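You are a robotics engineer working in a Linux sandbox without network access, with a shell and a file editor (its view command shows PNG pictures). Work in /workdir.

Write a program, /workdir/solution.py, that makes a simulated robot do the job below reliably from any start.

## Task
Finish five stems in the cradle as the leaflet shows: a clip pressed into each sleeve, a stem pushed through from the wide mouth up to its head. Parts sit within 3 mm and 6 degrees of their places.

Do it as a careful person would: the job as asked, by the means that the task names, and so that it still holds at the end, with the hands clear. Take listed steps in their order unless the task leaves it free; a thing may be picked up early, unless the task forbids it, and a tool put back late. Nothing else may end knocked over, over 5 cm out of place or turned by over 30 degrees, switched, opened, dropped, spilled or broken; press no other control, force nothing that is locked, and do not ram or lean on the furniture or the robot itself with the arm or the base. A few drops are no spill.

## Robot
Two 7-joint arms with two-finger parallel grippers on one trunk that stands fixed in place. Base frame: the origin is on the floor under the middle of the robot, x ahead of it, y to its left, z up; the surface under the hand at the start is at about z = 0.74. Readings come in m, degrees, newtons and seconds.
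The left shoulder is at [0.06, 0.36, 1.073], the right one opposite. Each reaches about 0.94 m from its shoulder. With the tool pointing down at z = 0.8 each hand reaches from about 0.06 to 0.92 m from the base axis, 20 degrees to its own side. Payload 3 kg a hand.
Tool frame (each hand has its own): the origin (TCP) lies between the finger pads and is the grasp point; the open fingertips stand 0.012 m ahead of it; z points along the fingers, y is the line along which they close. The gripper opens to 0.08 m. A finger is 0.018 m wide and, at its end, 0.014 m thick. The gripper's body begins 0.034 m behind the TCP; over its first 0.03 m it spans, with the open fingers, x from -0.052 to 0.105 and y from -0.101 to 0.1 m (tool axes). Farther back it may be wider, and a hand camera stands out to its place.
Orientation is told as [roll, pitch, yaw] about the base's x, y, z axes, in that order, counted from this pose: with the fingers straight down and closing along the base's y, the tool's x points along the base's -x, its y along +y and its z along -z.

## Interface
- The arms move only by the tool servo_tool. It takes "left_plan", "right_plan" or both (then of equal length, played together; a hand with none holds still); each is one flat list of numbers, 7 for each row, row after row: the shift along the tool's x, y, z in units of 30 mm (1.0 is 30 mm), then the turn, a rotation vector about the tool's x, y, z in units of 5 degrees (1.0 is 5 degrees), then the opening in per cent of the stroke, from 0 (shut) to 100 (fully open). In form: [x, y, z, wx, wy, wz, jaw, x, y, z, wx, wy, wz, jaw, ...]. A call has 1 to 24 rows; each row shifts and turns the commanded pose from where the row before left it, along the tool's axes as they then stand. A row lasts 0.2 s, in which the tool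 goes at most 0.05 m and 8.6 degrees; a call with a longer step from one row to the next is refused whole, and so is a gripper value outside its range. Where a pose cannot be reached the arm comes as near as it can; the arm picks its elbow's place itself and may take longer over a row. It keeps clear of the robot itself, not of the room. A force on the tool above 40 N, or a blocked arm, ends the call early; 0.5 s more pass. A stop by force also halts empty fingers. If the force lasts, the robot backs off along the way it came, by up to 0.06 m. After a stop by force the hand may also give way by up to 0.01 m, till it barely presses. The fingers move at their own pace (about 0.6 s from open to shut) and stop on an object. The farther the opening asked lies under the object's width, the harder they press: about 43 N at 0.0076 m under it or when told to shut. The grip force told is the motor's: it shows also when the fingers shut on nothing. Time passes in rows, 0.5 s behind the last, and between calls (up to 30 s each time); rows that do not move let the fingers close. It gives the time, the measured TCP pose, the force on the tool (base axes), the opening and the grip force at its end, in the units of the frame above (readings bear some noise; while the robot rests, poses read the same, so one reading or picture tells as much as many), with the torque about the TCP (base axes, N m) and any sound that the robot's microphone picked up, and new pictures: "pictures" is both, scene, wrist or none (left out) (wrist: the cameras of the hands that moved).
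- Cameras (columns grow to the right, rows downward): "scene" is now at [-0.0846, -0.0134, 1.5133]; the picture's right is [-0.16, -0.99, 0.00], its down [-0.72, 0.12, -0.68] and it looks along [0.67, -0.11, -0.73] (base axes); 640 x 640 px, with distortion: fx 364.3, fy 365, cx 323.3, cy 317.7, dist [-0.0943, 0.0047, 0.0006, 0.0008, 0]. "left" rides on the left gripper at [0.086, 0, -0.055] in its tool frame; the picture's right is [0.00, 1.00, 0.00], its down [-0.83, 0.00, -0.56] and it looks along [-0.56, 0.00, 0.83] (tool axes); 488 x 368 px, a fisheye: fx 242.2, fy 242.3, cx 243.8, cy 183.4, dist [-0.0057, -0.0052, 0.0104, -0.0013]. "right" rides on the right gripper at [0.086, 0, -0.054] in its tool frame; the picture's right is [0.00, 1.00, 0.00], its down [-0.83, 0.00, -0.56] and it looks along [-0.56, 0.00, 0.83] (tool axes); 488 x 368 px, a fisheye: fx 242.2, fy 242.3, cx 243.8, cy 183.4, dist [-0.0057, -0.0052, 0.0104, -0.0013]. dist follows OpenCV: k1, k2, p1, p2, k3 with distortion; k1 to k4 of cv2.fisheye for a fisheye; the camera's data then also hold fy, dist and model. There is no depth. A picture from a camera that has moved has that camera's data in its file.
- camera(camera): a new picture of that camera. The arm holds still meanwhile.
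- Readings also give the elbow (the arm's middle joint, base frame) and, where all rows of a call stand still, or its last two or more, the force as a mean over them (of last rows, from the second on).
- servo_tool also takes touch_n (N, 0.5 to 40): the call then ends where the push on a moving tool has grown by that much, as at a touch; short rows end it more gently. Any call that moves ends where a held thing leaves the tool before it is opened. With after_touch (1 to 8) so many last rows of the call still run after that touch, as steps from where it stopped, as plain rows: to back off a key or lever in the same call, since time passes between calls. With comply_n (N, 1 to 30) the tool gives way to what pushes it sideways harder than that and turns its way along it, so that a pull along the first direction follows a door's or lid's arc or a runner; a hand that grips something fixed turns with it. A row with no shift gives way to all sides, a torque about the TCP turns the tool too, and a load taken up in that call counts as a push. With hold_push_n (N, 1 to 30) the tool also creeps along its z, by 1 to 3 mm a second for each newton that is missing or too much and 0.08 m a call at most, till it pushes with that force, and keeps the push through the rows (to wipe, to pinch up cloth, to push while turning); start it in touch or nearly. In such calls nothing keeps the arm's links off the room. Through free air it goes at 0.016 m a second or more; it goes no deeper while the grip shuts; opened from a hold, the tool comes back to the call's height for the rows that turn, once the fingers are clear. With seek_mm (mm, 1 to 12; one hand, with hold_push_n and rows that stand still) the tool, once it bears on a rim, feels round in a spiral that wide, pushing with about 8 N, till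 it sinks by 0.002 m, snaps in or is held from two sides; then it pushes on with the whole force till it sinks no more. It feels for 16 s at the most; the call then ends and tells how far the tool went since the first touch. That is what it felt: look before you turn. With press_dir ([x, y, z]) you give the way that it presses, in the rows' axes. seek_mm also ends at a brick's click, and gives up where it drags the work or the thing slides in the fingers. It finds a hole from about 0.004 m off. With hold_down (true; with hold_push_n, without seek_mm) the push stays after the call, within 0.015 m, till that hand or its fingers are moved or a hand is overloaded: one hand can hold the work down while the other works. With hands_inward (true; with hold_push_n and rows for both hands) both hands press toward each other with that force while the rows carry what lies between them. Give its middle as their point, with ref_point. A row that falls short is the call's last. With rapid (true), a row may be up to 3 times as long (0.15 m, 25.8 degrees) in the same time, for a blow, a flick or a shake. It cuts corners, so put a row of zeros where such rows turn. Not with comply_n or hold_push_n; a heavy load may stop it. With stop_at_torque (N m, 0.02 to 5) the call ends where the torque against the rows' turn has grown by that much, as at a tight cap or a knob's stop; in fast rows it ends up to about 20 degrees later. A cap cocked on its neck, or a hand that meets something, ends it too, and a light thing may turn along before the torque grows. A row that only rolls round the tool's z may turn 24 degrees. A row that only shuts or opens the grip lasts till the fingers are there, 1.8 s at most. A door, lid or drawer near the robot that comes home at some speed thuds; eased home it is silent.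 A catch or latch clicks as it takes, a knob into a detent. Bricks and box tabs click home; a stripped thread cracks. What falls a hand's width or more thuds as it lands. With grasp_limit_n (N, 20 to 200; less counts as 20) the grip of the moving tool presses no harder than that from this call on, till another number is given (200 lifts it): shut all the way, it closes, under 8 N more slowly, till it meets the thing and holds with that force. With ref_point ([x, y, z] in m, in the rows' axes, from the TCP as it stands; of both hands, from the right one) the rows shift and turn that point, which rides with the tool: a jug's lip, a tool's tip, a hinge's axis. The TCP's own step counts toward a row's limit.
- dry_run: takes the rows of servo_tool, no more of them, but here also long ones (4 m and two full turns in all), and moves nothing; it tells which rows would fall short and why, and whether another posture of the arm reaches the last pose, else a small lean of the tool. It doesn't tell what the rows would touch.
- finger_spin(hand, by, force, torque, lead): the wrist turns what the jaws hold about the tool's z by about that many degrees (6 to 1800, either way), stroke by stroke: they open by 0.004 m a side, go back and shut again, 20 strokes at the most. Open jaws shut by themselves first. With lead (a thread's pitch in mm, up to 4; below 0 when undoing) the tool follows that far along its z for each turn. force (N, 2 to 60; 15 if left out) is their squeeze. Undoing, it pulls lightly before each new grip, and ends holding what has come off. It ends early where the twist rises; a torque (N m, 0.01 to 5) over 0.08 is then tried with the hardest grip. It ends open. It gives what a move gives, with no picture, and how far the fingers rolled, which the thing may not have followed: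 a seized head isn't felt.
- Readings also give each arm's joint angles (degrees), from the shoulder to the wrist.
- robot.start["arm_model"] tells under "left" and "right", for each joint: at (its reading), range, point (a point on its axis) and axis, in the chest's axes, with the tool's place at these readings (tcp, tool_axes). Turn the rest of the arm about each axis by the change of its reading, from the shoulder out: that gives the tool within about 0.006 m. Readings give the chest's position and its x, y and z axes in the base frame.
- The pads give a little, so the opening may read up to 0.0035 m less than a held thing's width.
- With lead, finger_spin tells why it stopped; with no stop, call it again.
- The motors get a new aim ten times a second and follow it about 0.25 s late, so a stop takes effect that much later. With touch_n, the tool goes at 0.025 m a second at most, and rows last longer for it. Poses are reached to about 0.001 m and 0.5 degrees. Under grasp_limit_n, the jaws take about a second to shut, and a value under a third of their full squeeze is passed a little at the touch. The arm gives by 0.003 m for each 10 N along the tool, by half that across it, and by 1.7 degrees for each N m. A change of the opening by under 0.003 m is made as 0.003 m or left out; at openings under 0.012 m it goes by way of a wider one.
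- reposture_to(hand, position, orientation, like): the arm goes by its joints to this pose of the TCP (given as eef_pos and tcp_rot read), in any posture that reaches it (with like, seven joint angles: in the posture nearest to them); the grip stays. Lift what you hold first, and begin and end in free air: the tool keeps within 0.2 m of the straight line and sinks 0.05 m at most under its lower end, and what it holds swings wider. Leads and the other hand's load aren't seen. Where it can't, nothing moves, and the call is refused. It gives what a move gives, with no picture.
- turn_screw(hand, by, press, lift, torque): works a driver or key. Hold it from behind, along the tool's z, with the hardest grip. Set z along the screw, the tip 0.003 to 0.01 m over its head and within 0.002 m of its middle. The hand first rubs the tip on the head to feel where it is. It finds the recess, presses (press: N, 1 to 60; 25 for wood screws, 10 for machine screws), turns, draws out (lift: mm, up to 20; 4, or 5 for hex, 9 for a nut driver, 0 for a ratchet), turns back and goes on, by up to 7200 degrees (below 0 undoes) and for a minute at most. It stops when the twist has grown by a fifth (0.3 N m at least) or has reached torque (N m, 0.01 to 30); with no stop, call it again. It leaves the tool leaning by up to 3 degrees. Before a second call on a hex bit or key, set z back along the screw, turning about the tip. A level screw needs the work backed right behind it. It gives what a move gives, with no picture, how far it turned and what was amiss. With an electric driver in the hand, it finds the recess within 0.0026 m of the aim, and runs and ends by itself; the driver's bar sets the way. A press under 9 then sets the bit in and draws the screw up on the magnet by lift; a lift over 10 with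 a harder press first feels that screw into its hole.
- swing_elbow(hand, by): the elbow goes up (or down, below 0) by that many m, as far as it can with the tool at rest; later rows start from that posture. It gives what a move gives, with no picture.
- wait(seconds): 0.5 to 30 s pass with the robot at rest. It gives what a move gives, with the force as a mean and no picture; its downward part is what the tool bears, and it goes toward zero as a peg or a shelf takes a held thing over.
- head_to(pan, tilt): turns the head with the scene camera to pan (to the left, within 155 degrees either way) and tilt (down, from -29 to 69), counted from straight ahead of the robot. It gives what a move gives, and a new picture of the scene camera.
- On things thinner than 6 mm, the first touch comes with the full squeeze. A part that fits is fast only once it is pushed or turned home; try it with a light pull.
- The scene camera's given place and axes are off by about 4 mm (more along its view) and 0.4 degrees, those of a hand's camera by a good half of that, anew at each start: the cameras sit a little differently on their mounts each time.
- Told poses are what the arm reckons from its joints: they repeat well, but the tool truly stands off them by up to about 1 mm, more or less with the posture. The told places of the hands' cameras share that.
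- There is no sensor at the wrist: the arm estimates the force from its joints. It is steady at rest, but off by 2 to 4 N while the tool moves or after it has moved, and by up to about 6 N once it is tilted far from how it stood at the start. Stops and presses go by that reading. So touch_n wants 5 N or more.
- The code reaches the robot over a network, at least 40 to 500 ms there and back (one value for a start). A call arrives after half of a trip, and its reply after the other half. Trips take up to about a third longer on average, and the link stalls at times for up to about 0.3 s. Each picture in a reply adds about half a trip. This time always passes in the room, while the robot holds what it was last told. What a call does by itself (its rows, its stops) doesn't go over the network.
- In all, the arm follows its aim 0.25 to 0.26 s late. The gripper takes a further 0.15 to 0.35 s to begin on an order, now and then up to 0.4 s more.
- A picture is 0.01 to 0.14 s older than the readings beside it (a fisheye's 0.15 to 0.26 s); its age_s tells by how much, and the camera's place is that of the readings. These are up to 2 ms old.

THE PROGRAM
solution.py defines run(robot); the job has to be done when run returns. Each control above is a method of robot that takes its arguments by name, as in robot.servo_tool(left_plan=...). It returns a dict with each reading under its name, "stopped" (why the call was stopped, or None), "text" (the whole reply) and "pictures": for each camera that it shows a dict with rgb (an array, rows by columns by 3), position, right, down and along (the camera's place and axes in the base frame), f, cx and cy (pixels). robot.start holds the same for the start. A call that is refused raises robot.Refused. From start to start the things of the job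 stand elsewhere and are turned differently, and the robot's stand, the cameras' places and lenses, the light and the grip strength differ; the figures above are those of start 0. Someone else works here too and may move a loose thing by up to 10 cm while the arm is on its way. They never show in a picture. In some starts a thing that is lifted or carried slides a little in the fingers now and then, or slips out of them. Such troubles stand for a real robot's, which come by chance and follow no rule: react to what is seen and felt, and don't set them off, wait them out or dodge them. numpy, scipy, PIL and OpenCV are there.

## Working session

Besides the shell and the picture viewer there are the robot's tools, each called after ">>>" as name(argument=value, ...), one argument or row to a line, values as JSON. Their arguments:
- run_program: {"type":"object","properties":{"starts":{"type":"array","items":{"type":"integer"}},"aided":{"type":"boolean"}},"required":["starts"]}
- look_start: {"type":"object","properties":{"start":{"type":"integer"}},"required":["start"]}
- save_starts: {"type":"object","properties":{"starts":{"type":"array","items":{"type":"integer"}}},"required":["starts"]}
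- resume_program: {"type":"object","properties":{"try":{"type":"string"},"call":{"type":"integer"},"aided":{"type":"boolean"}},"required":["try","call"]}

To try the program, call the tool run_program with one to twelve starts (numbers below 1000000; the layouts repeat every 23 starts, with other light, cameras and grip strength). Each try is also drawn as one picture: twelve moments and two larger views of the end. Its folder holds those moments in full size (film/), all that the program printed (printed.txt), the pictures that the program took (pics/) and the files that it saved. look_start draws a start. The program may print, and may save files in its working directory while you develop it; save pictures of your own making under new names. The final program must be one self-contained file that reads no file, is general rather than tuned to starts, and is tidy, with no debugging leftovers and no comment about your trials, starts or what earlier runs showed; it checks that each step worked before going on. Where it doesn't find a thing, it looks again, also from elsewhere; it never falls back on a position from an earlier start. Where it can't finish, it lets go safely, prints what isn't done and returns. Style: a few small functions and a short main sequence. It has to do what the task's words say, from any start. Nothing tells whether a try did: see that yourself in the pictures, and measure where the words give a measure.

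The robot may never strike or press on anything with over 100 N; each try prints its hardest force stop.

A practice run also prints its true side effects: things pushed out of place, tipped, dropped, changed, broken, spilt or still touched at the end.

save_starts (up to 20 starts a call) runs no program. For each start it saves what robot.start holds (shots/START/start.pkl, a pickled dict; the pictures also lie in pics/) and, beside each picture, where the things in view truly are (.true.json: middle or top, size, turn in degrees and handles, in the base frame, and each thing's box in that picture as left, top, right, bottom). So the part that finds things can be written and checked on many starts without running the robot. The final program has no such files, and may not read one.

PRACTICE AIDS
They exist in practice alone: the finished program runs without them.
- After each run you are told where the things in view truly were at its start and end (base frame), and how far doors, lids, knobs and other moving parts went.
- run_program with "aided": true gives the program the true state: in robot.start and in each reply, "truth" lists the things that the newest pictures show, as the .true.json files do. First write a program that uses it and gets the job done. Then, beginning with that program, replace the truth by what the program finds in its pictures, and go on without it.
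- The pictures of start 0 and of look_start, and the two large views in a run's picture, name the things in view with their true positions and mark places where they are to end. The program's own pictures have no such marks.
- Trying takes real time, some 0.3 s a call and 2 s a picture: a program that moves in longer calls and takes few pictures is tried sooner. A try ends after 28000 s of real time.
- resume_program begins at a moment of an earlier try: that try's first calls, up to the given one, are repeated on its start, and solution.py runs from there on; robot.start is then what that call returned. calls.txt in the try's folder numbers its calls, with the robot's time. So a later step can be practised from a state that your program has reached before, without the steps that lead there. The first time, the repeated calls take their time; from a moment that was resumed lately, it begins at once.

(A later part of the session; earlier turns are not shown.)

```bash
cd /workdir && cat build.sh && wc -l src/*.py && cat src/a_geometry.py | head -120
```

```text
#!/bin/bash
# build.sh [dev files...]
cd /workdir; cat src/a_geometry.py src/b_vision.py src/c_find.py src/d_arms.py src/e_plan.py src/f_job.py $(ls src/g_*.py src/h_*.py src/i_*.py 2>/dev/null) "$@" > solution.py; python -c "import solution" && wc -l solution.py
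   126 src/a_geometry.py
   140 src/b_vision.py
   127 src/base.py
   127 src/base_old.py
   408 src/c_find.py
   120 src/d_arms.py
   276 src/e_plan.py
   111 src/f_job.py
   257 src/g_steps.py
   325 src/h_stems.py
    41 src/i_main.py
    45 src/survey_exp.py
    17 src/x1.py
    14 src/x2.py
    11 src/x3.py
    19 src/x4.py
    35 src/x5.py
   146 src/z_dev.py
  2345 total
import contextlib
import itertools
from dataclasses import dataclass, replace

import cv2
import numpy as np
from scipy.ndimage import distance_transform_edt, maximum_filter, minimum_filter
from scipy.spatial.transform import Rotation

UP = np.array([0.0, 0.0, 1.0])
FINGERS_DOWN = np.diag([-1.0, 1.0, -1.0])
TABLE, FRONT = 740.0, 565.0


# ---------------------------------------------------------------- geometry

def turn(axes, angles):
    return Rotation.from_euler(axes, angles, degrees=True).as_matrix()


def attitude(angles):
    """Tool axes for (yaw, lean, roll). A positive lean raises the camera's side of the hand."""
    return turn('ZXY', np.asarray(angles, float)[..., [0, 2, 1]]) @ FINGERS_DOWN


def angles_of(axes, rough_yaw):
    yaw, roll, lean = Rotation.from_matrix(axes @ FINGERS_DOWN).as_euler('ZXY', degrees=True)
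    return np.array([rough_yaw + wrap(yaw - rough_yaw), lean, roll])


def unit(vector):
    return vector / np.linalg.norm(vector, axis=-1, keepdims=True)


def wrap(angle):
    return (angle + 180) % 360 - 180


def bearing(vector):
    return np.degrees(np.arctan2(vector[..., 1], vector[..., 0]))


def heading(yaw):
    return np.stack([np.cos(np.radians(yaw)), np.sin(np.radians(yaw)), np.zeros_like(yaw)], axis=-1)


def apart(a, b):
    """The distance between places as seen from above."""
    return np.linalg.norm(np.subtract(a, b)[..., :2], axis=-1)


def grid(*ranges):
    """Every combination of the values, one in each row."""
    return np.array(list(itertools.product(*ranges)), float)


def rod(start, end, radius):
    """The corners of a cylinder along x."""
    ring = [heading(a)[:2] * radius for a in range(0, 360, 20)]
    return np.array([[x, y, z] for x in (start, end) for y, z in ring])


@dataclass(eq=False)
class Thing:
    """A part or fixture: where its origin is, where its x axis points, and how far that dips."""
    kind: str
    p: np.ndarray
    yaw: float
    score: float = 0.0
    dip: float = 0.0

    def at(self, points):
        return self.p + np.asarray(points, float) @ turn('ZY', [self.yaw, self.dip]).T

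    def local(self, points):
        return (points - self.p) @ turn('ZY', [self.yaw, self.dip])


# ---------------------------------------------------------------- the parts and the cradle

SHAPES = {
    'sleeve': [rod(-34, -8, 8), rod(-8, 34, 7.4), grid((-5.5, 9.5), (-5.5, 5.5), (0, 8.5))]
              + [grid((x - 0.9, x + 0.9), (-11.5, 11.5), (-1.5, 0.5)) for x in (-8.4, 10.6, 15.2)],
    'clip': [grid((-5.8, 5.8), (-3.8, 3.8), (-2.5, 2.5))],
    'clip face down': [grid((-5.8, 5.8), (-3.8, 3.8), (-2.5, 2.5))],
    'clip on its side': [grid((-5.8, 5.8), (-2.5, 2.5), (-3.8, 3.8))],
    'clip on its end': [grid((-3.8, 3.8), (-2.5, 2.5), (-5.8, 5.8))],
    'stem': [grid((0, 15), (-5.75, 5.75), (-4, 4)), rod(15, 26, 4), rod(26, 203, 3.25)],
    'shaft': [rod(-60, 60, 3.25)],
    'tip': [rod(0, 9, 2.7), rod(9, 15, 1.6), rod(15, 22, 2.5)],
    'bar': [grid((-90, 90), (-18, 18), (0, 5)), grid((-90, 90), (-5, 5), (0, 12))],
}
SHAPES['sleeve on its left'] = SHAPES['sleeve on its right'] = SHAPES['sleeve astray'] = SHAPES['sleeve']
TIP_SWING = np.vstack([rod(203, 204, 3.25), grid([226], (-8, 8), (-3, 3))])
STRIP, SEAT_PITCH = (38.0, 112.5), 45
CRADLE_BLOCKS = [((-116, 116), (-41, 149), 8), ((-113, 113), (-38, 38), 23), ((-113, 113), (112.5, 132), 27)]
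SEAT_BLOCKS = [((-38, 38), (-7.5, 7.5), -5.5), ((-33, -22), (-13.5, 13.5), 2.5), ((22, 33), (-13.5, 13.5), 2.5)]
REST_HEIGHT, BLOCK, SEAT_HEIGHT, POSTS = TABLE + np.array([15, 23, 35.5, 38])
MAP_X, MAP_Y = np.arange(400, 1060), np.arange(-660, 700)


def on_block(part):
    return part.p[2] > TABLE + 30


def pocket_of(sleeve):
    return Thing('clip', sleeve.at([1.9, 0, 10]), sleeve.yaw)


def stem_in(sleeve, short=0, higher=0):
    """A stem on a sleeve's axis, short of home by so much."""
    return Thing('stem', sleeve.at([-49.5 - short, 0, higher]), sleeve.yaw)


@dataclass(eq=False)
class Station:
    """A seat of the cradle, and what has been put together in it."""
    seat: Thing
    sleeve: Thing = None
    clip: bool = False
```

```bash
cd /workdir && cat src/c_find.py
```

```text
# ---------------------------------------------------------------- finding things

def level(xs, ys, z):
    return np.stack(np.broadcast_arrays(xs[:, None], ys[None, :], z), axis=-1).astype(float)


def from_above(view, image, places):
    """The image's values at these places, and which of them the camera sees steeply enough."""
    pixels = view.project(places)
    steep = apart(places, view.place) < 1.3 * (view.place[2] - places[..., 2])
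    return sample(image, pixels), (sample(view.free, pixels) > 0) & steep


def around(view, z):
    return level(*[np.arange(middle - 240, middle + 240, 2.0) for middle in view.place[:2]], z)


def shifted(image, by):
    return cv2.warpAffine(image, np.float32([[1, 0, -by[1]], [0, 1, -by[0]]]), image.shape[::-1],
                          borderMode=cv2.BORDER_REPLICATE)


def peaks(strength, valid, spacing, least):
    found = np.argwhere((strength == maximum_filter(strength, spacing)) & (strength > least) & valid)
    return sorted(map(tuple, found), key=lambda cell: -strength[cell])


def dark_lines(image, length, flank, step, of_flanks=np.min):
    """For each cell: how much darker than its flanks a line through it is, and its direction."""
    yaws, answers = np.arange(0, 180, step), []
    for yaw in yaws:
        kernel = np.zeros((length + 1, length + 1), np.uint8)
        ends = [(8 * length * (1 + side * heading(yaw)[1::-1])).astype(int).tolist() for side in (1, -1)]
        cv2.line(kernel, *ends, 255, 1, cv2.LINE_AA, 4)
        line = cv2.filter2D(image, -1, kernel / kernel.sum())
        answers.append(of_flanks([shifted(line, heading(yaw + side) * flank) for side in (90, -90)], axis=0) - line)
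    return np.max(answers, axis=0), yaws[np.argmax(answers, axis=0)]


def dark_spots(image, radius):
    """For each cell: how much darker it is than most of a ring round it."""
    ring = np.sort([shifted(image, heading(yaw) * radius) for yaw in np.arange(0, 360, 22.5)], axis=0)
    return ring[2] - image


def darkness(view, z):
    """The picture laid out on a level: places, their light and tint, and which of them the camera sees well."""
    places = around(view, z)
    image, valid = from_above(view, blur(view.unblack, 1.0), places)
    tint = 1.5 * np.maximum(np.abs(from_above(view, blur(view.warmth, 1.0), places)[0] - 0.1) - 0.2, 0)
    return places, image, tint, minimum_filter(valid, 5)


def share_of_views(views, warmth):
    """The cells of the table's map that most views show to be cooler in colour than this."""
    cool, seen = 0, 0
    for view in views:
        image, valid = from_above(view, view.warmth, level(MAP_X, MAP_Y, TABLE + 4))
        cool, seen = cool + (valid & (image < warmth)), seen + valid
    return cv2.morphologyEx(np.uint8(cool > 0.4 * seen), cv2.MORPH_CLOSE, np.ones((7, 7)))


def spot_cradle(views):
    """The cradle's rough place, from the broad blue strip between its seats and its rest bar."""
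    blue = cv2.morphologyEx(share_of_views(views, -0.2), cv2.MORPH_OPEN, np.ones((25, 25)))
    for contour in cv2.findContours(blue, cv2.RETR_EXTERNAL, cv2.CHAIN_APPROX_NONE)[0]:
        (column, row), sides, angle = cv2.minAreaRect(contour)
        if 200 < max(sides) < 260 and 48 < min(sides) < 120:
            strip = Thing('cradle', np.array([MAP_X[0] + row, MAP_Y[0] + column, TABLE]), (45 - angle) % 90 - 45)
            return replace(strip, p=strip.at([0, -np.mean(STRIP), 0]))
    return None


def fit_cradle(view, cradle):
    """Fits the edges of the blue strip; the camera has to be above the strip."""
    for reach in ([10, 12, 3], [2, 2, 1]):
        strip = cradle.at(grid((-116, 116), STRIP, [8]))
        cradle = view.slide(view.warmth, cradle, *view.outline([strip], 3.0), reach)
    return cradle


def block_shift(view, cradle):
    """How far along the seats this picture shows their block to be from where the cradle is thought to stand."""
    points, normals = view.outline([cradle.at(grid((-113, 113), (-37.6, 38.9), [27]))], 1.0)
    x, y, _ = cradle.local(points).T
    near, across = (abs(x - cradle.local(view.place)[0]) < 80) & (abs(x) < 112), heading(cradle.yaw + 90)
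    image = np.abs(view.warmth - 0.1) - 0.7 * view.colour.min(axis=2)
    (shift, _), score = view.align(image, points[near], normals[near], [across, np.outer(np.sign(y[near]), across)], [4, 1])
    return across * shift * (score > 0.15)


def fit_stem(view, stem, reach, sleeve=None):
    """Fits a stem's outline, save what a sleeve hides; the head's edges are taken closer together, so that they count."""
    points, normals = view.outline([stem.at(solid) for solid in SHAPES['stem']], 0.7)
    keep = (stem.local(points)[:, 0] < 27) | (np.arange(len(points)) % 6 == 0)
    if sleeve:
        keep &= np.abs(sleeve.local(points)[:, 0] - 2) > 38
    return view.slide(view.unlike_stem, stem, points[keep], normals[keep], reach)


def paler(view, stem):
    """Whether what was fitted is of a stem's pale yellow, which the wooden rails of the rest are not."""
    red, green, _ = np.median(sample(view.colour, view.project(stem.at(level(np.arange(30, 150, 4), np.array([-12, 0, 12]), 0)))), axis=0).T
    return (green - red)[1] - (green - red)[::2].min() > 0.14


def shows_head(view, stem):
    return view.shows(stem.at(grid((-5, 20, 60), [0], [0]))).all()


def fit_tip(view, shaft):
    """The white tip that is hinged to the end of a shaft."""
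    hinge, tips = Thing('tip', shaft.at([63, 0, 0]), shaft.yaw), []
    for bend in range(-84, 85, 12):
        solids = [replace(hinge, yaw=hinge.yaw + bend).at(solid) for solid in SHAPES['tip']]
        tip = view.slide(view.warmth - view.colour[..., 2], hinge, *view.outline(solids, 1.0), [12, 0, 8])
        tips.append(replace(tip, yaw=tip.yaw + bend))
    return max(tips, key=score_of)


def find_stems(view, least=0.57):
    """The stems that lie on the table or on their rest; a stem's origin is the back of its head."""
    places = around(view, REST_HEIGHT)
    dim, valid = from_above(view, blur(view.unlike_stem, 1.0), places)
    yellow = np.abs(from_above(view, blur(view.warmth, 1.0), places)[0] - 0.42) < 0.28
    strength, yaws = dark_lines(np.where(valid, dim, np.median(dim)), 70, 4, 2.5)
    stems = []
    for cell in peaks(strength, valid & yellow, 9, 0.35):
        if not any(covers(stem, places[cell]) for stem in stems):
            line = view.fit(Thing('shaft', places[cell], yaws[cell]), [0, 3, 3], view.unlike_stem)
            ways = [Thing('stem', line.at([-105 * side, 0, 0]), line.yaw + 90 - 90 * side) for side in (1, -1)]
            fits = [fit_stem(view, fit_stem(view, way, [70, 0, 0]), [3, 2, 1]) for way in ways]
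            stem = max(fits, key=lambda fit: fit.score + 0.2 * shows_head(view, fit))
            if stem.score > least and shows_head(view, stem) and paler(view, stem):
                stems.append(stem)
    return stems


def roll_of(view, stem):
    """By how many eighths of a turn a stem is rolled to its left, from where the dark slot in its head shows."""
    facing = round((90 - bearing(stem.local(view.place)[1:])) / 45)
    contrasts = {facing + 2: 0.15}
    for eighths in (facing - 1, facing, facing + 1):
        face = level(np.arange(1, 10), np.array([-3.75, -1, 0, 1, 3.75]), 3.5) @ turn('x', -45 * eighths).T
        dark = sample(view.unlike_stem, view.project(stem.at(face))).mean(axis=0)
        contrasts[eighths] = dark[1:-1].mean() - max(dark[0], dark[-1])
    return max(contrasts, key=contrasts.get) % 4


def fit_sleeve(view, sleeve):
    rough = view.fit(sleeve, [14, 5, 10])
    return max((view.fit(replace(rough, yaw=rough.yaw + flip), [3, 2, 4]) for flip in (0, 180)), key=score_of)


def perched(above, side, sleeve):
    """A sleeve that may lie on something, at the height and dip that best fit a picture from above and one from a side."""
    def fitted(z, dip):
        seen = above.fit(replace(sleeve, p=above.meet(sleeve.p, z * UP), dip=dip), [8, 2, 4])
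        return replace(seen, score=(seen.score + side.fit(seen, [2, 1, 1]).score) / 2)

    flat = fitted(sleeve.p[2], 0)
    if flat.score < 0.62:
        best = max((fitted(z, dip) for z, dip in grid(TABLE + np.arange(8, 57, 4), range(-36, 37, 9))), key=score_of)
        if best.score > flat.score + 0.04:
            return replace(best, kind='sleeve astray')
    return replace(flat, kind='sleeve astray') if on_block(flat) and flat.kind != 'sleeve' else flat


def rolled_over(view, sleeve):
    """The side (1 is its left) at which a picture from above shows a sleeve's pocket sticking out; 0 if it is on top."""
    barrel = np.median(sample(view.unblack, view.project(sleeve.at(grid((-16, -14, -12, 19, 21), range(-5, 6), [5])))))
    light = sample(view.unblack, view.project(sleeve.at(level(np.arange(-1, 6), np.array([-12, -8.3, 8.3, 12]), 5)))).mean(axis=0)
    return (light[[1, 2]] - barrel < 0.3 * (light[[0, 3]] - barrel)) @ [-1, 1]


def read_sleeve(view, sleeve, clipped):
    """A sleeve as a picture from straight above shows it: upright, an empty pocket is a dark hole; else it bulges at one side."""
    def light(xs, ys, image=view.light, z=7):
        return sample(image, view.project(sleeve.at(level(np.array(xs), np.array(ys), z)))).mean(axis=0)

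    across, edge = np.arange(-3.5, 3.6), np.arange(5, 13.1, 0.5)
    hole = light([-7, -6, -5, 12, 13, 14], across) - light(range(-2, 7), across)
    upright = rolled_over(view, sleeve) == 0 if clipped else min(hole[:4].mean(), hole[4:].mean()) > 0.03
    if upright:
        return sleeve
    own, bulges = np.median(light(range(-20, 26), across, view.unblack)), []
    for side in (1, -1):
        rows = [light(xs, side * edge, view.unblack, 5) for xs in (range(-2, 7), np.r_[-17:-11, 18:24])]
        pocket, barrel = [np.clip((row[-3:].mean() - row) / max(row[-3:].mean() - own, 0.2), -0.2, 1.3).sum() for row in rows]
        bulges.append(pocket - barrel)
    return replace(sleeve, kind='sleeve on its ' + ('left', 'right')[np.argmax(bulges)])


def find_bar(view):
    """The white bar that may lie before the cradle, in a list."""
    places = around(view, TABLE + 4)
    image, valid = from_above(view, view.warmth, places)
    strength, yaws = dark_lines(blur(image, 3.0), 80, 13, 6)
    bars = [view.fit(Thing('bar', places[cell] * [1, 1, 0] + TABLE * UP, yaws[cell]), [24, 6, 4], view.warmth)
            for cell in peaks(strength, valid & (np.abs(image - 0.1) < 0.3), 31, 0.25)]
    return sorted([bar for bar in bars if bar.score > 0.3], key=score_of)[-1:]


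def cover(view, image, clip):
    """The area of a clip's top, weighed by what the image shows there."""
    x, y, z = SHAPES[clip.kind][0].max(axis=0)
    return sample(image, view.project(clip.at(level(np.linspace(-x, x, 25)[1::2], np.linspace(-y, y, 17)[1::2], z)))).mean() * x * y


def fit_clip(view, seen):
    """The shape and pose that best cover the grey patch at which a clip is seen in a close picture."""
    middle, ring = view.project(seen.at(grid(range(-2, 3), range(-2, 3), [2]))), view.project(seen.p + 8.5 * heading(np.arange(0, 360, 10)))
    warmth = np.median(sample(view.warmth, middle))
    tint = np.abs(view.warmth - warmth)
    edges = tint + np.maximum(view.light, np.percentile(sample(view.light, middle), 60) - 0.1)
    fits = [max((view.fit(Thing(kind, seen.p + rise * UP, yaw), [2.5, 2.5, 15], edges) for yaw in range(0, 180, 30)), key=score_of)
            for kind, rise in (('clip face down', 0), ('clip on its side', 1.3), ('clip on its end', 3.3))]
    unlike = blur(tint + view.light / 6, 0.7)
    own, ground = np.percentile(sample(unlike, middle), 60), np.percentile(sample(unlike, ring), 40)
    grey = np.float32(np.clip((own + ground - 2 * unlike) / max(ground - own, 0.07), -1, 1))
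    clip = view.fit(max(fits, key=lambda fit: cover(view, grey, fit)), [0.7, 0.7, 4], edges)
    return clip if abs(warmth - 0.1) < 0.27 else replace(clip, score=0)


def read_clip(view, seen):
    """A clip as a close picture shows it. Its roller shines beyond a dark gap; face up, it has a recess behind that."""
    def light(xs, ys):
        return sample(view.light, view.project(clip.at(level(np.array(xs), np.array(ys), 2)))).mean(axis=1)

    clip, inner, across = fit_clip(view, seen), np.arange(0.5, 2.1, 0.5), np.arange(-1.5, 1.6, 0.5)
    if clip.kind != 'clip face down':
        return clip
    ahead, behind = [light(way * (inner + 2.25), across).mean() - light(way * inner, across).min() for way in (1, -1)]
    clip.yaw = wrap(clip.yaw + 180 * (behind > ahead))
    rim = (light([-5, -4.5, -4], across).mean() + light(range(-3, 1), [-3, 3]).mean()) / 2
    return replace(clip, kind='clip') if rim - light(range(-3, 0), across).mean() > 0.11 else clip


def covers(part, p):
    corners = np.vstack(SHAPES[part.kind])[:, :2]
    return ((corners.min(axis=0) - 5 < part.local(p)[:2]) & (part.local(p)[:2] < corners.max(axis=0) + 5)).all()


def score_of(thing):
    return thing.score


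def cell_of(points):
    return (np.clip(points[..., 0] - MAP_X[0] + 0.5, 0, len(MAP_X) - 1).astype(int),
            np.clip(points[..., 1] - MAP_Y[0] + 0.5, 0, len(MAP_Y) - 1).astype(int))


def paint(heights, corners):
    """Raises a height map to the top of a convex solid."""
    hull = cv2.convexHull(np.int32(cell_of(corners)[::-1]).T.copy())
    mask = cv2.fillConvexPoly(np.zeros(heights.shape, np.uint8), hull, 1)
    heights[mask > 0] = np.maximum(heights[mask > 0], corners[:, 2].max())


class Bench:
    """What is known of the table: the cradle and its stations, the leaflet behind it and the loose things."""

    def __init__(self):
        self.cradle, self.stations, self.things, self.setbacks = None, [], [], []
        self.fixed = np.full((len(MAP_X), len(MAP_Y)), TABLE, np.float32)
        self.leaflet = self.fixed + np.float32(60 + 1.75 * np.maximum(MAP_X - 900, 0))[:, None]
        self.in_the_way = self.fixed.copy()

    def furnish(self, cradle, bars, views):
        """Maps the cradle, the bar, the rest under the stems, and the leaflet."""
        self.cradle, stems = cradle, self.loose('stem')
        self.stations = [Station(Thing('sleeve', cradle.at([k * SEAT_PITCH, 0, SEAT_HEIGHT - TABLE]), cradle.yaw + 90))
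                         for k in (2, 1, 0, -1, -2)]
        for thing, blocks in [(cradle, CRADLE_BLOCKS)] + [(station.seat, SEAT_BLOCKS) for station in self.stations]:
            for xs, ys, top in blocks:
                paint(self.fixed, thing.at(grid(xs, ys, [top])))
        for bar, solid in itertools.product(bars, SHAPES['bar']):
            paint(self.fixed, bar.at(solid))
        if stems:
            middle = Thing('rest', np.median([stem.p for stem in stems], axis=0), np.median([stem.yaw for stem in stems]))
            paint(self.fixed, middle.at(grid((55, 175), (-95, 95), [-3])))
        tall = np.where(self.fixed > TABLE + 12, self.fixed, 0)
        for station, solid in itertools.product(self.stations, SHAPES['sleeve'] + [grid((-10, 18), (-12, 12), [1])]):
            paint(tall, station.seat.at(solid))
        self.in_the_way = maximum_filter(tall, 5)
        pale = share_of_views(views, 0.36) * (maximum_filter(self.fixed, 15) == TABLE)
        pale[MAP_X < cradle.p[0] + 90] = 0
        behind = np.maximum.accumulate(cv2.morphologyEx(pale, cv2.MORPH_OPEN, np.ones((31, 61))), axis=0)
        behind[MAP_X > cradle.p[0] + 200] = 1
        self.leaflet = np.float32(TABLE + 1.75 * np.cumsum(maximum_filter(behind, (9, 21)), axis=0))

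    def seated(self):
        return [part for station in self.stations for part in station.parts()]

    def all_seated(self):
        return all(station.sleeve for station in self.stations)

    def clipped_astray(self):
        return any(station.clip and not station.sleeve for station in self.stations)

    def seat_in(self, view, station):
        """A station's seat, where this picture shows it."""
        return replace(station.seat, p=station.seat.p + block_shift(view, self.cradle))

    def sleeve_in(self, view, station, play):
        """The sleeve that the picture shows lying the right way round between the lips of a seat, if any."""
        seat = self.seat_in(view, station)
        sleeve, reversed_ = [view.fit(replace(seat, yaw=seat.yaw + flip), [8, 5, 6]) for flip in (0, 180)]
        off = np.abs(np.r_[seat.local(sleeve.p)[:2], wrap(sleeve.yaw - seat.yaw)])
        return sleeve if sleeve.score > max(0.4, reversed_.score) and (off < [play, 3, 4]).all() else None

    def floor(self, points):
        return self.fixed[cell_of(points)]

    def on_table(self, points):
        x, y = np.moveaxis(self.cradle.local(points)[..., :2], -1, 0)
        return (self.leaflet[cell_of(points)] == TABLE) & (x > -240) & (y > -420) & (y < 480)

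    def open_to(self, view, points):
        """Which points are on the table, and not hidden by the cradle or what is seated in it."""
        rays = [points + (view.place - points) * rise / (view.place[2] - points[..., 2:]) for rise in range(0, 40, 5)]
        return np.all([self.in_the_way[cell_of(ray)] < ray[..., 2] for ray in rays], axis=0) & self.on_table(points)

    def resting(self, view, kind, p, yaw):
        """The part that is seen in the direction of p, lying on whatever is there."""
        return Thing(kind, view.meet(p, min(self.floor(p) - SHAPES[kind][0][:, 2].min(), SEAT_HEIGHT) * UP), yaw)

    def sleeves(self, view):
        """The loose sleeves that a picture from above shows: the blacker one is, the less its outline has to fit."""
        places, image, tint, valid = darkness(view, BLOCK)
        ground, known, found = np.median(image[valid]), self.seated(), []
        strength, yaws = dark_lines(blur(np.clip((image + tint - ground) * valid, -1.3, -0.5), 1.0), 30, 7, 10, np.mean)

        def new(sleeve):
            return self.on_table(sleeve.p) and not any(covers(other, view.meet(sleeve.p, other.p)) for other in known + found)

        rough = [self.resting(view, 'sleeve', places[cell], yaws[cell]) for cell in peaks(strength, valid, 7, 0.3)]
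        for sleeve in sorted([fit_sleeve(view, sleeve) for sleeve in rough if new(sleeve)], key=score_of, reverse=True):
            body = sample(view.unblack, view.project(sleeve.at(grid(range(-30, 31, 3), (-5, 0, 5), [5]))))
            if new(sleeve) and sleeve.score > max(0.25, 0.85 - (ground - np.percentile(body, 70)) / 2):
                found.append(sleeve)
        return found

    def dark_parts(self, view):
        """The loose sleeves and clips that a picture from above shows."""
        found = [] if self.all_seated() else self.sleeves(view)
        for z in (TABLE + 5, BLOCK + 2.5):
            places, image, tint, valid = darkness(view, z)
            valid &= self.open_to(view, places) & ((np.abs(self.cradle.local(places)[..., :2]) < [109, 35]).all(axis=-1) | (z < BLOCK))
            if z > BLOCK and valid.any():
                image[~valid] = np.median(image[valid])
            strength = dark_spots(blur(image, 0.7), 5.5) - tint
            for cell in peaks(strength, valid, 7, 0.55):
                clip = replace(self.resting(view, 'clip', places[cell], 0), score=strength[cell] / 2.5)
                if not any(covers(other, clip.p) for other in found):
                    found.append(clip)
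        return found

    def stems(self, view, least=0.57):
        """The loose stems that a picture from above shows; away from their rest, they lie on the table."""
        stems = [stem for stem in find_stems(view, least)
                 if (np.abs(self.cradle.local(stem.at([100, 0, 0]))[:2] - [0, 75]) > [130, 95]).any()]
        return [stem if self.floor(stem.at([110, 0, 0])) > TABLE else replace(stem, p=view.meet(stem.p, (TABLE + 4) * UP))
                for stem in stems]

    def loose(self, kind):
        return [thing for thing in self.things if thing.kind.startswith(kind)]

    def doubt(self, part):
        """How often something has been tried in vain where the part lies."""
        return sum(apart(place, part.p) < 15 for place in self.setbacks)

    def in_a_gap(self, part):
        return 'clip' in part.kind and (np.abs(self.cradle.local(part.p)[:2] - [11, 0]) < [101, STRIP[0]]).all()

    def on_uneven_ground(self, sleeve):
        return 'sleeve' in sleeve.kind and np.ptp(self.floor(sleeve.at(grid(range(-34, 35, 4), (-8, 8), [0])))) > 0

    def promise(self, part):
        return part.score + self.on_uneven_ground(part) - 0.4 * self.doubt(part)

    def note(self, sightings):
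        """Each sighting takes the place of what was thought to lie there."""
        if self.all_seated():
            self.things = [thing for thing in self.things if 'sleeve' not in thing.kind]
        for new in sorted(sightings, key=score_of):
            middle = new.at(np.vstack(SHAPES[new.kind]).mean(axis=0))
            self.things = [old for old in self.things if old.kind[:4] != new.kind[:4] or not covers(old, middle)] + [new]
        self.things = [thing for thing in self.things if thing.kind != 'clip'
                       or not any(covers(sleeve, thing.p) for sleeve in self.loose('sleeve'))]

    def heights(self, without=None):
        """The height of everything that a hand could run into."""
        heights = np.maximum(self.fixed, self.leaflet)
        for thing in self.things + self.seated():
            for solid in (SHAPES[thing.kind] + [TIP_SWING] * (thing.kind == 'stem')) * (thing is not without):
                paint(heights, thing.at(solid))
        return heights

    def free_spots(self, part):
        """Places on the table with room to set this part down and take it again."""
        spots = grid(np.arange(570, 780, 20), self.cradle.p[1] + np.arange(-120, 390, 20), [TABLE])
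        room = distance_transform_edt(self.heights(part) == TABLE)[cell_of(spots)]
        spots, room = spots[room > 22 + SHAPES[part.kind][0].max()], room[room > 22 + SHAPES[part.kind][0].max()]
        effort = apart(spots, [600, 100, 0]) - 4 * np.minimum(room, 60)
        return spots[np.argsort(effort)] - SHAPES[part.kind][0][:, 2].min() * UP
```

```bash
cd /workdir && cat src/d_arms.py src/f_job.py src/i_main.py
```

```text
# ---------------------------------------------------------------- the arms

class Hand:
    """One arm. Rows are relative, so the commanded pose (aim, angles) is kept here."""

    def __init__(self, robot, name):
        self.robot, self.name = robot, name
        self.side = 1 if name == 'left' else -1
        self.shoulder = 1000 * np.add(robot.start['chest position'], robot.start['arm_model'][name]['point'][0])
        self.snaps = 0
        self.read(robot.start)
        self.sync()
        self.jaw = self.gap
        place, axes = camera_pose(robot.start['pictures'][name])
        self.camera_place, self.camera_axes = self.axes.T @ (place - self.p), axes @ self.axes

    def read(self, reply):
        self.p = np.array(reply[self.name + '_eef_pos']) * 1000
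        self.axes = turn('xyz', reply[self.name + '_tcp_rot']) @ FINGERS_DOWN
        self.gap = reply[self.name + '_finger_gap'] * 1000
        self.swivel, self.twist = reply[self.name + '_joint angles'][2::4]
        self.snaps += reply['text'].count('snap') - reply['text'].count('pop')

    def sync(self):
        self.aim, self.angles = self.p, angles_of(self.axes, bearing(self.p - self.shoulder) + self.side * self.twist)

    def reach(self, p, angles):
        """How a pose strains the arm (infinitely, if it is too far or the wrist cannot turn so), and the yaw as the wrist counts it."""
        along = attitude(angles)[..., 2]
        to_wrist = p - 207 * along - self.shoulder
        span = np.hypot((to_wrist * along).sum(axis=-1), np.linalg.norm(np.cross(to_wrist, along), axis=-1) - 88)
        twist = wrap(self.side * (bearing(to_wrist) - np.asarray(angles)[..., 0]) - 45) + 45
        possible = (span > 330) & (span < 714.5) & (np.abs(twist - 45) < 140)
        return np.where(possible, (np.maximum(span - 706, 0) / 6) ** 2, np.inf), bearing(to_wrist) - self.side * twist

    def rows(self, way, step, swing):
        """Servo rows through a list of (place, angles), from the commanded pose on."""
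        rows, p, angles = [], self.aim, self.angles
        for goal, goal_angles in way:
            count = int(np.ceil(max(np.linalg.norm(goal - p) / step, np.linalg.norm(goal_angles - angles) / swing, 1)))
            for next_p, next_angles in zip(np.linspace(p, goal, count + 1)[1:], np.linspace(angles, goal_angles, count + 1)[1:]):
                axes = attitude(angles)
                spin = Rotation.from_matrix(axes.T @ attitude(next_angles)).as_rotvec(degrees=True)
                rows.append(np.r_[axes.T @ (next_p - p) / 30, spin / 5, np.clip(self.jaw / 0.8, 0, 100)])
                p, angles = next_p, next_angles
        return rows

    def follow(self, way, jaw=None, step=45, swing=8, rest=0, **options):
        """Moves through the poses; False if the move was stopped."""
        self.jaw = self.jaw if jaw is None else jaw
        rows = self.rows(way + way[-1:] * rest, step, swing)
        for first in range(0, len(rows), 24):
            reply = self.robot.servo_tool(**{self.name + '_plan': np.ravel(rows[first:first + 24]).tolist()}, **options)
            self.read(reply)
            if 'left the tool' in reply['text']:
                self.read(self.robot.wait(seconds=1))
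            if reply['stopped'] or 'out of reach' in reply['text']:
                self.sync()
                return False
        self.aim, self.angles = way[-1]
        return True

    def go(self, p, angles=None, **options):
        return self.follow([(p, self.angles if angles is None else angles)], **options)

    def rise(self, by, **options):
        return self.go(self.aim + by * UP, **options)

    def grip(self, jaw, **options):
        return self.go(self.aim, jaw=jaw, **options)

    def settle(self, p, within):
        """Moves to p nearby, and corrects the aim till the hand is measured to stand there."""
        if np.linalg.norm(p - self.p) > 2:
            self.go(p, rest=1)
        for _ in range(4):
            if (np.abs(p - self.p) < within).all() or not self.go(self.aim + 0.7 * (p - self.p), rest=1):
                break

    def lower(self, p):
        """Lowers the hand to p; False if it touched something on the way."""
        self.settle(np.r_[p[:2], self.p[2]], 0.9)
        for height, within in ((p[2] + 9, 1.5), (p[2], 0.4)):
            if not any(self.p[2] < height + 1 or self.rise(height - self.p[2], touch_n=6) for _ in range(2)):
                return self.p[2] < p[2] + 2
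            self.settle(np.r_[p[:2], min(height, self.p[2] + 2)], [0.7, 0.7, within])
        return True

    def press(self, snaps):
        """Presses down with a growing force till there are more snaps than this, and eases off without pulling."""
        start, aim, down = self.p, self.aim, 0.15 * heading(bearing(self.shoulder - self.p)) - UP
        for depth in (5, 3, 3, 3, 3):
            if self.snaps <= snaps:
                self.go(self.aim + depth * down + (start - self.p) * [0.6, 0.6, 0], step=1.7)
        self.go(aim + self.p - start - 0.5 * UP, step=3, rest=1)
        return self.snaps > snaps

    def wound_up(self):
        return abs(self.swivel) > 55 and not self.holds()

    def unwind(self):
        """Brings the elbow back on top; the hand has to be in free air."""
        like = [-self.side * bearing(self.p - self.shoulder), 0, 0, 120, 0, 60, self.twist]
        orientation = Rotation.from_matrix(self.axes @ FINGERS_DOWN).as_euler('xyz', degrees=True)
        with contextlib.suppress(self.robot.Refused):
            self.read(self.robot.reposture_to(hand=self.name, position=list(self.p / 1000), orientation=list(orientation), like=like))
        self.sync()

    def let_go(self):
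        self.grip(min(self.gap + 13, 80))
        self.rise(20, step=10)

    def holds(self):
        return self.jaw == 0 and self.gap > 3

    def look(self):
        self.go(self.aim, rest=1)
        return View(self.robot.camera(camera=self.name)['pictures'][self.name], self, self.p)


# ---------------------------------------------------------------- moving about

CRUISE = TABLE + 62


class Unfinished(Exception):
    """A step of the job cannot be done."""


class Mishap(Exception):
    """A part was lost on the way, or would not go in."""


class Rig:
    """Both hands and the bench that they work on."""

    def __init__(self, robot):
        self.left, self.right = self.hands = [Hand(robot, 'left'), Hand(robot, 'right')]
        self.bench = Bench()

    def other(self, hand):
        return self.left if hand is self.right else self.right

    def room(self, hand):
        """The free space for a hand. The other one is in its way only while it holds something."""
        heights, other = self.bench.heights(), self.other(hand)
        if other.holds():
            paint(heights, np.vstack(hand_points(other.p + grid((-50, 50), (-50, 50), [0]), other.angles, 40)))
        return Room(heights)

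    def glide(self, hand, p, angles, **options):
        """Takes the hand up, over everything on the table and clear of the leaflet, to a pose at or above p."""
        room, way = self.room(hand), []
        if np.linalg.norm(hand.aim - hand.p) > 2.5:
            hand.sync()
        angles = np.r_[hand.reach(p, angles)[1], angles[1:]]
        count = int(max(np.linalg.norm(p - hand.aim) / 38, np.linalg.norm(angles - hand.angles) / 7.8)) + 2
        for index, pose in enumerate(np.linspace(np.r_[hand.aim, hand.angles], np.r_[p, angles], count)):
            q, turned = pose[:3], pose[3:]
            q[2] += max(CRUISE - hand_points(q, turned, hand.jaw)[:, 2].min(), 0)
            inward = q + np.outer(np.arange(0, 200, 4) * (0 < index < count - 1), heading(bearing(hand.shoulder - q)))
            way.append((inward[np.argmax(room.cost(hand, inward, np.tile(turned, (50, 1)), 80) < 1.1)], turned))
        return hand.follow(way[:1] + way, rest=1, **options)

    def park(self, hand):
        p = np.array([480.0, 540 * hand.side, 1020])
        if apart(hand.aim, p) > 50:
            twist = np.clip(hand.side * (bearing(p - hand.shoulder) - hand.angles[0]), -80, 170)
            self.glide(hand, p, np.array([bearing(p - hand.shoulder) - hand.side * twist, 0, 0]))
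        if hand.wound_up() and apart(hand.p, p) < 50:
            hand.unwind()

    def travel(self, hand, p, angles, **options):
        if not self.other(hand).holds():
            self.park(self.other(hand))
        if hand.wound_up():
            self.park(hand)
        return self.glide(hand, p, angles, **options)

    def carry(self, hand, p, angles):
        if not self.travel(hand, p, angles) or not hand.holds():
            raise Mishap

    def look_at(self, p, offsets, hands=None):
        """A picture of p, with the camera at one of the offsets from it: by choice, as far off as the first."""
        yaw, lean, index = grid(range(-180, 180, 15), range(0, 51, 10), range(len(offsets))).T
        angles, offsets = np.c_[yaw, lean, 0 * yaw], offsets[index.astype(int)]
        axes, distance = attitude(angles), np.linalg.norm(offsets, axis=1)
        askew = np.degrees(np.arccos(np.clip((axes @ [0.31, 0, -0.95] * offsets).sum(axis=1) / distance, -1, 1)))
        options = []
        for hand in hands or self.hands:
            poses = p + offsets - axes @ hand.camera_place
            cost = (abs(distance - distance[0]) / 15 + np.where(askew < 24, askew / 25, np.inf)
                    + abs(hand.reach(poses, angles)[1] - hand.angles[0]) / 120 + apart(hand.aim, p) / 300)
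            cost[askew < 24] += 2 * self.room(hand).cost(hand, poses[askew < 24], angles[askew < 24], 80)
            options.append((cost.min(), hand, poses[cost.argmin()], angles[cost.argmin()]))
        for cost, hand, pose, angles in sorted(options, key=lambda option: option[0]):
            if cost < np.inf and self.travel(hand, pose, angles, jaw=80):
                if pose[2] < hand.aim[2]:
                    hand.go(pose, touch_n=8)
                return hand.look()
        return None

    def look_down(self, p, heights, hands=None):
        return self.look_at(p, np.outer(heights, UP), hands)

    def sweep(self, shift, height):
        """Pictures of the whole work area."""
        stops = [(self.right, 625, -270), (self.right, 830, -270), (self.right, 830, -70), (self.right, 625, -70),
                 (self.left, 625, 390), (self.left, 830, 390), (self.left, 830, 170), (self.left, 625, 170)]
        views = [self.look_down(np.array([x, y, TABLE]) + shift, [height, height + 40], [hand]) for hand, x, y in stops]
        return [view for view in views if view]

    def note_all(self, views):
        self.bench.note([part for view in views if view for part in self.bench.dark_parts(view) + self.bench.stems(view)])

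    def survey(self):
        """Calibrates the hand cameras, and finds the cradle and the parts."""
        views = self.sweep(np.zeros(3), 230)
        for hand in self.hands:
            hand.camera_place += np.median([camera_offset(view)[0] for view in views if view.hand is hand], axis=0)
        views = [View(view.picture, view.hand, view.tcp) for view in views]
        cradle = spot_cradle(views) or spot_cradle(views + self.sweep(np.array([-40, 90, 0]), 280))
        if not cradle:
            raise Unfinished('the cradle was not found')
        close, front = [self.look_down(cradle.at(p), [200, 230, 260]) for p in ([0, np.mean(STRIP), 0], [-165, 50, 0])]
        self.bench.note([stem for view in views for stem in find_stems(view)])
        self.bench.furnish(fit_cradle(close, cradle), find_bar(front), views)
        self.note_all(views + [close, front])


# ---------------------------------------------------------------- the job

STEPS = {'sleeve': seat_sleeve, 'clip': press_clip, 'stem': insert_stem}


def missing(bench):
    """For each kind of part that is not yet in everywhere, in the leaflet's order: the stations that lack it."""
    lacking = {kind: [station for station in bench.stations if not getattr(station, kind)] for kind in STEPS}
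    return {kind: stations for kind, stations in lacking.items() if stations}


def assemble(rig):
    mishaps = 0
    while todo := missing(rig.bench):
        kind = next(iter(todo))
        try:
            STEPS[kind](rig, todo[kind])
            if kind == 'clip' and kind not in missing(rig.bench):
                check_sleeves(rig)
        except Mishap:
            mishaps += 1
            if mishaps > 15:
                raise Unfinished(f'the {kind} step keeps going wrong')
            recover(rig)


def run(robot):
    rig = Rig(robot)
    try:
        rig.survey()
        assemble(rig)
        check_stems(rig)
    except Unfinished as trouble:
        undone = ', '.join(f'{len(stations)} {kind}(s)' for kind, stations in missing(rig.bench).items())
        print(f'Not finished: {trouble}. Not in place: {undone or "all parts"}.')
    for hand in sorted(rig.hands, key=lambda hand: hand.p[2]):
        if hand.holds():
            lay_down(rig, hand)
        rig.park(hand)
```

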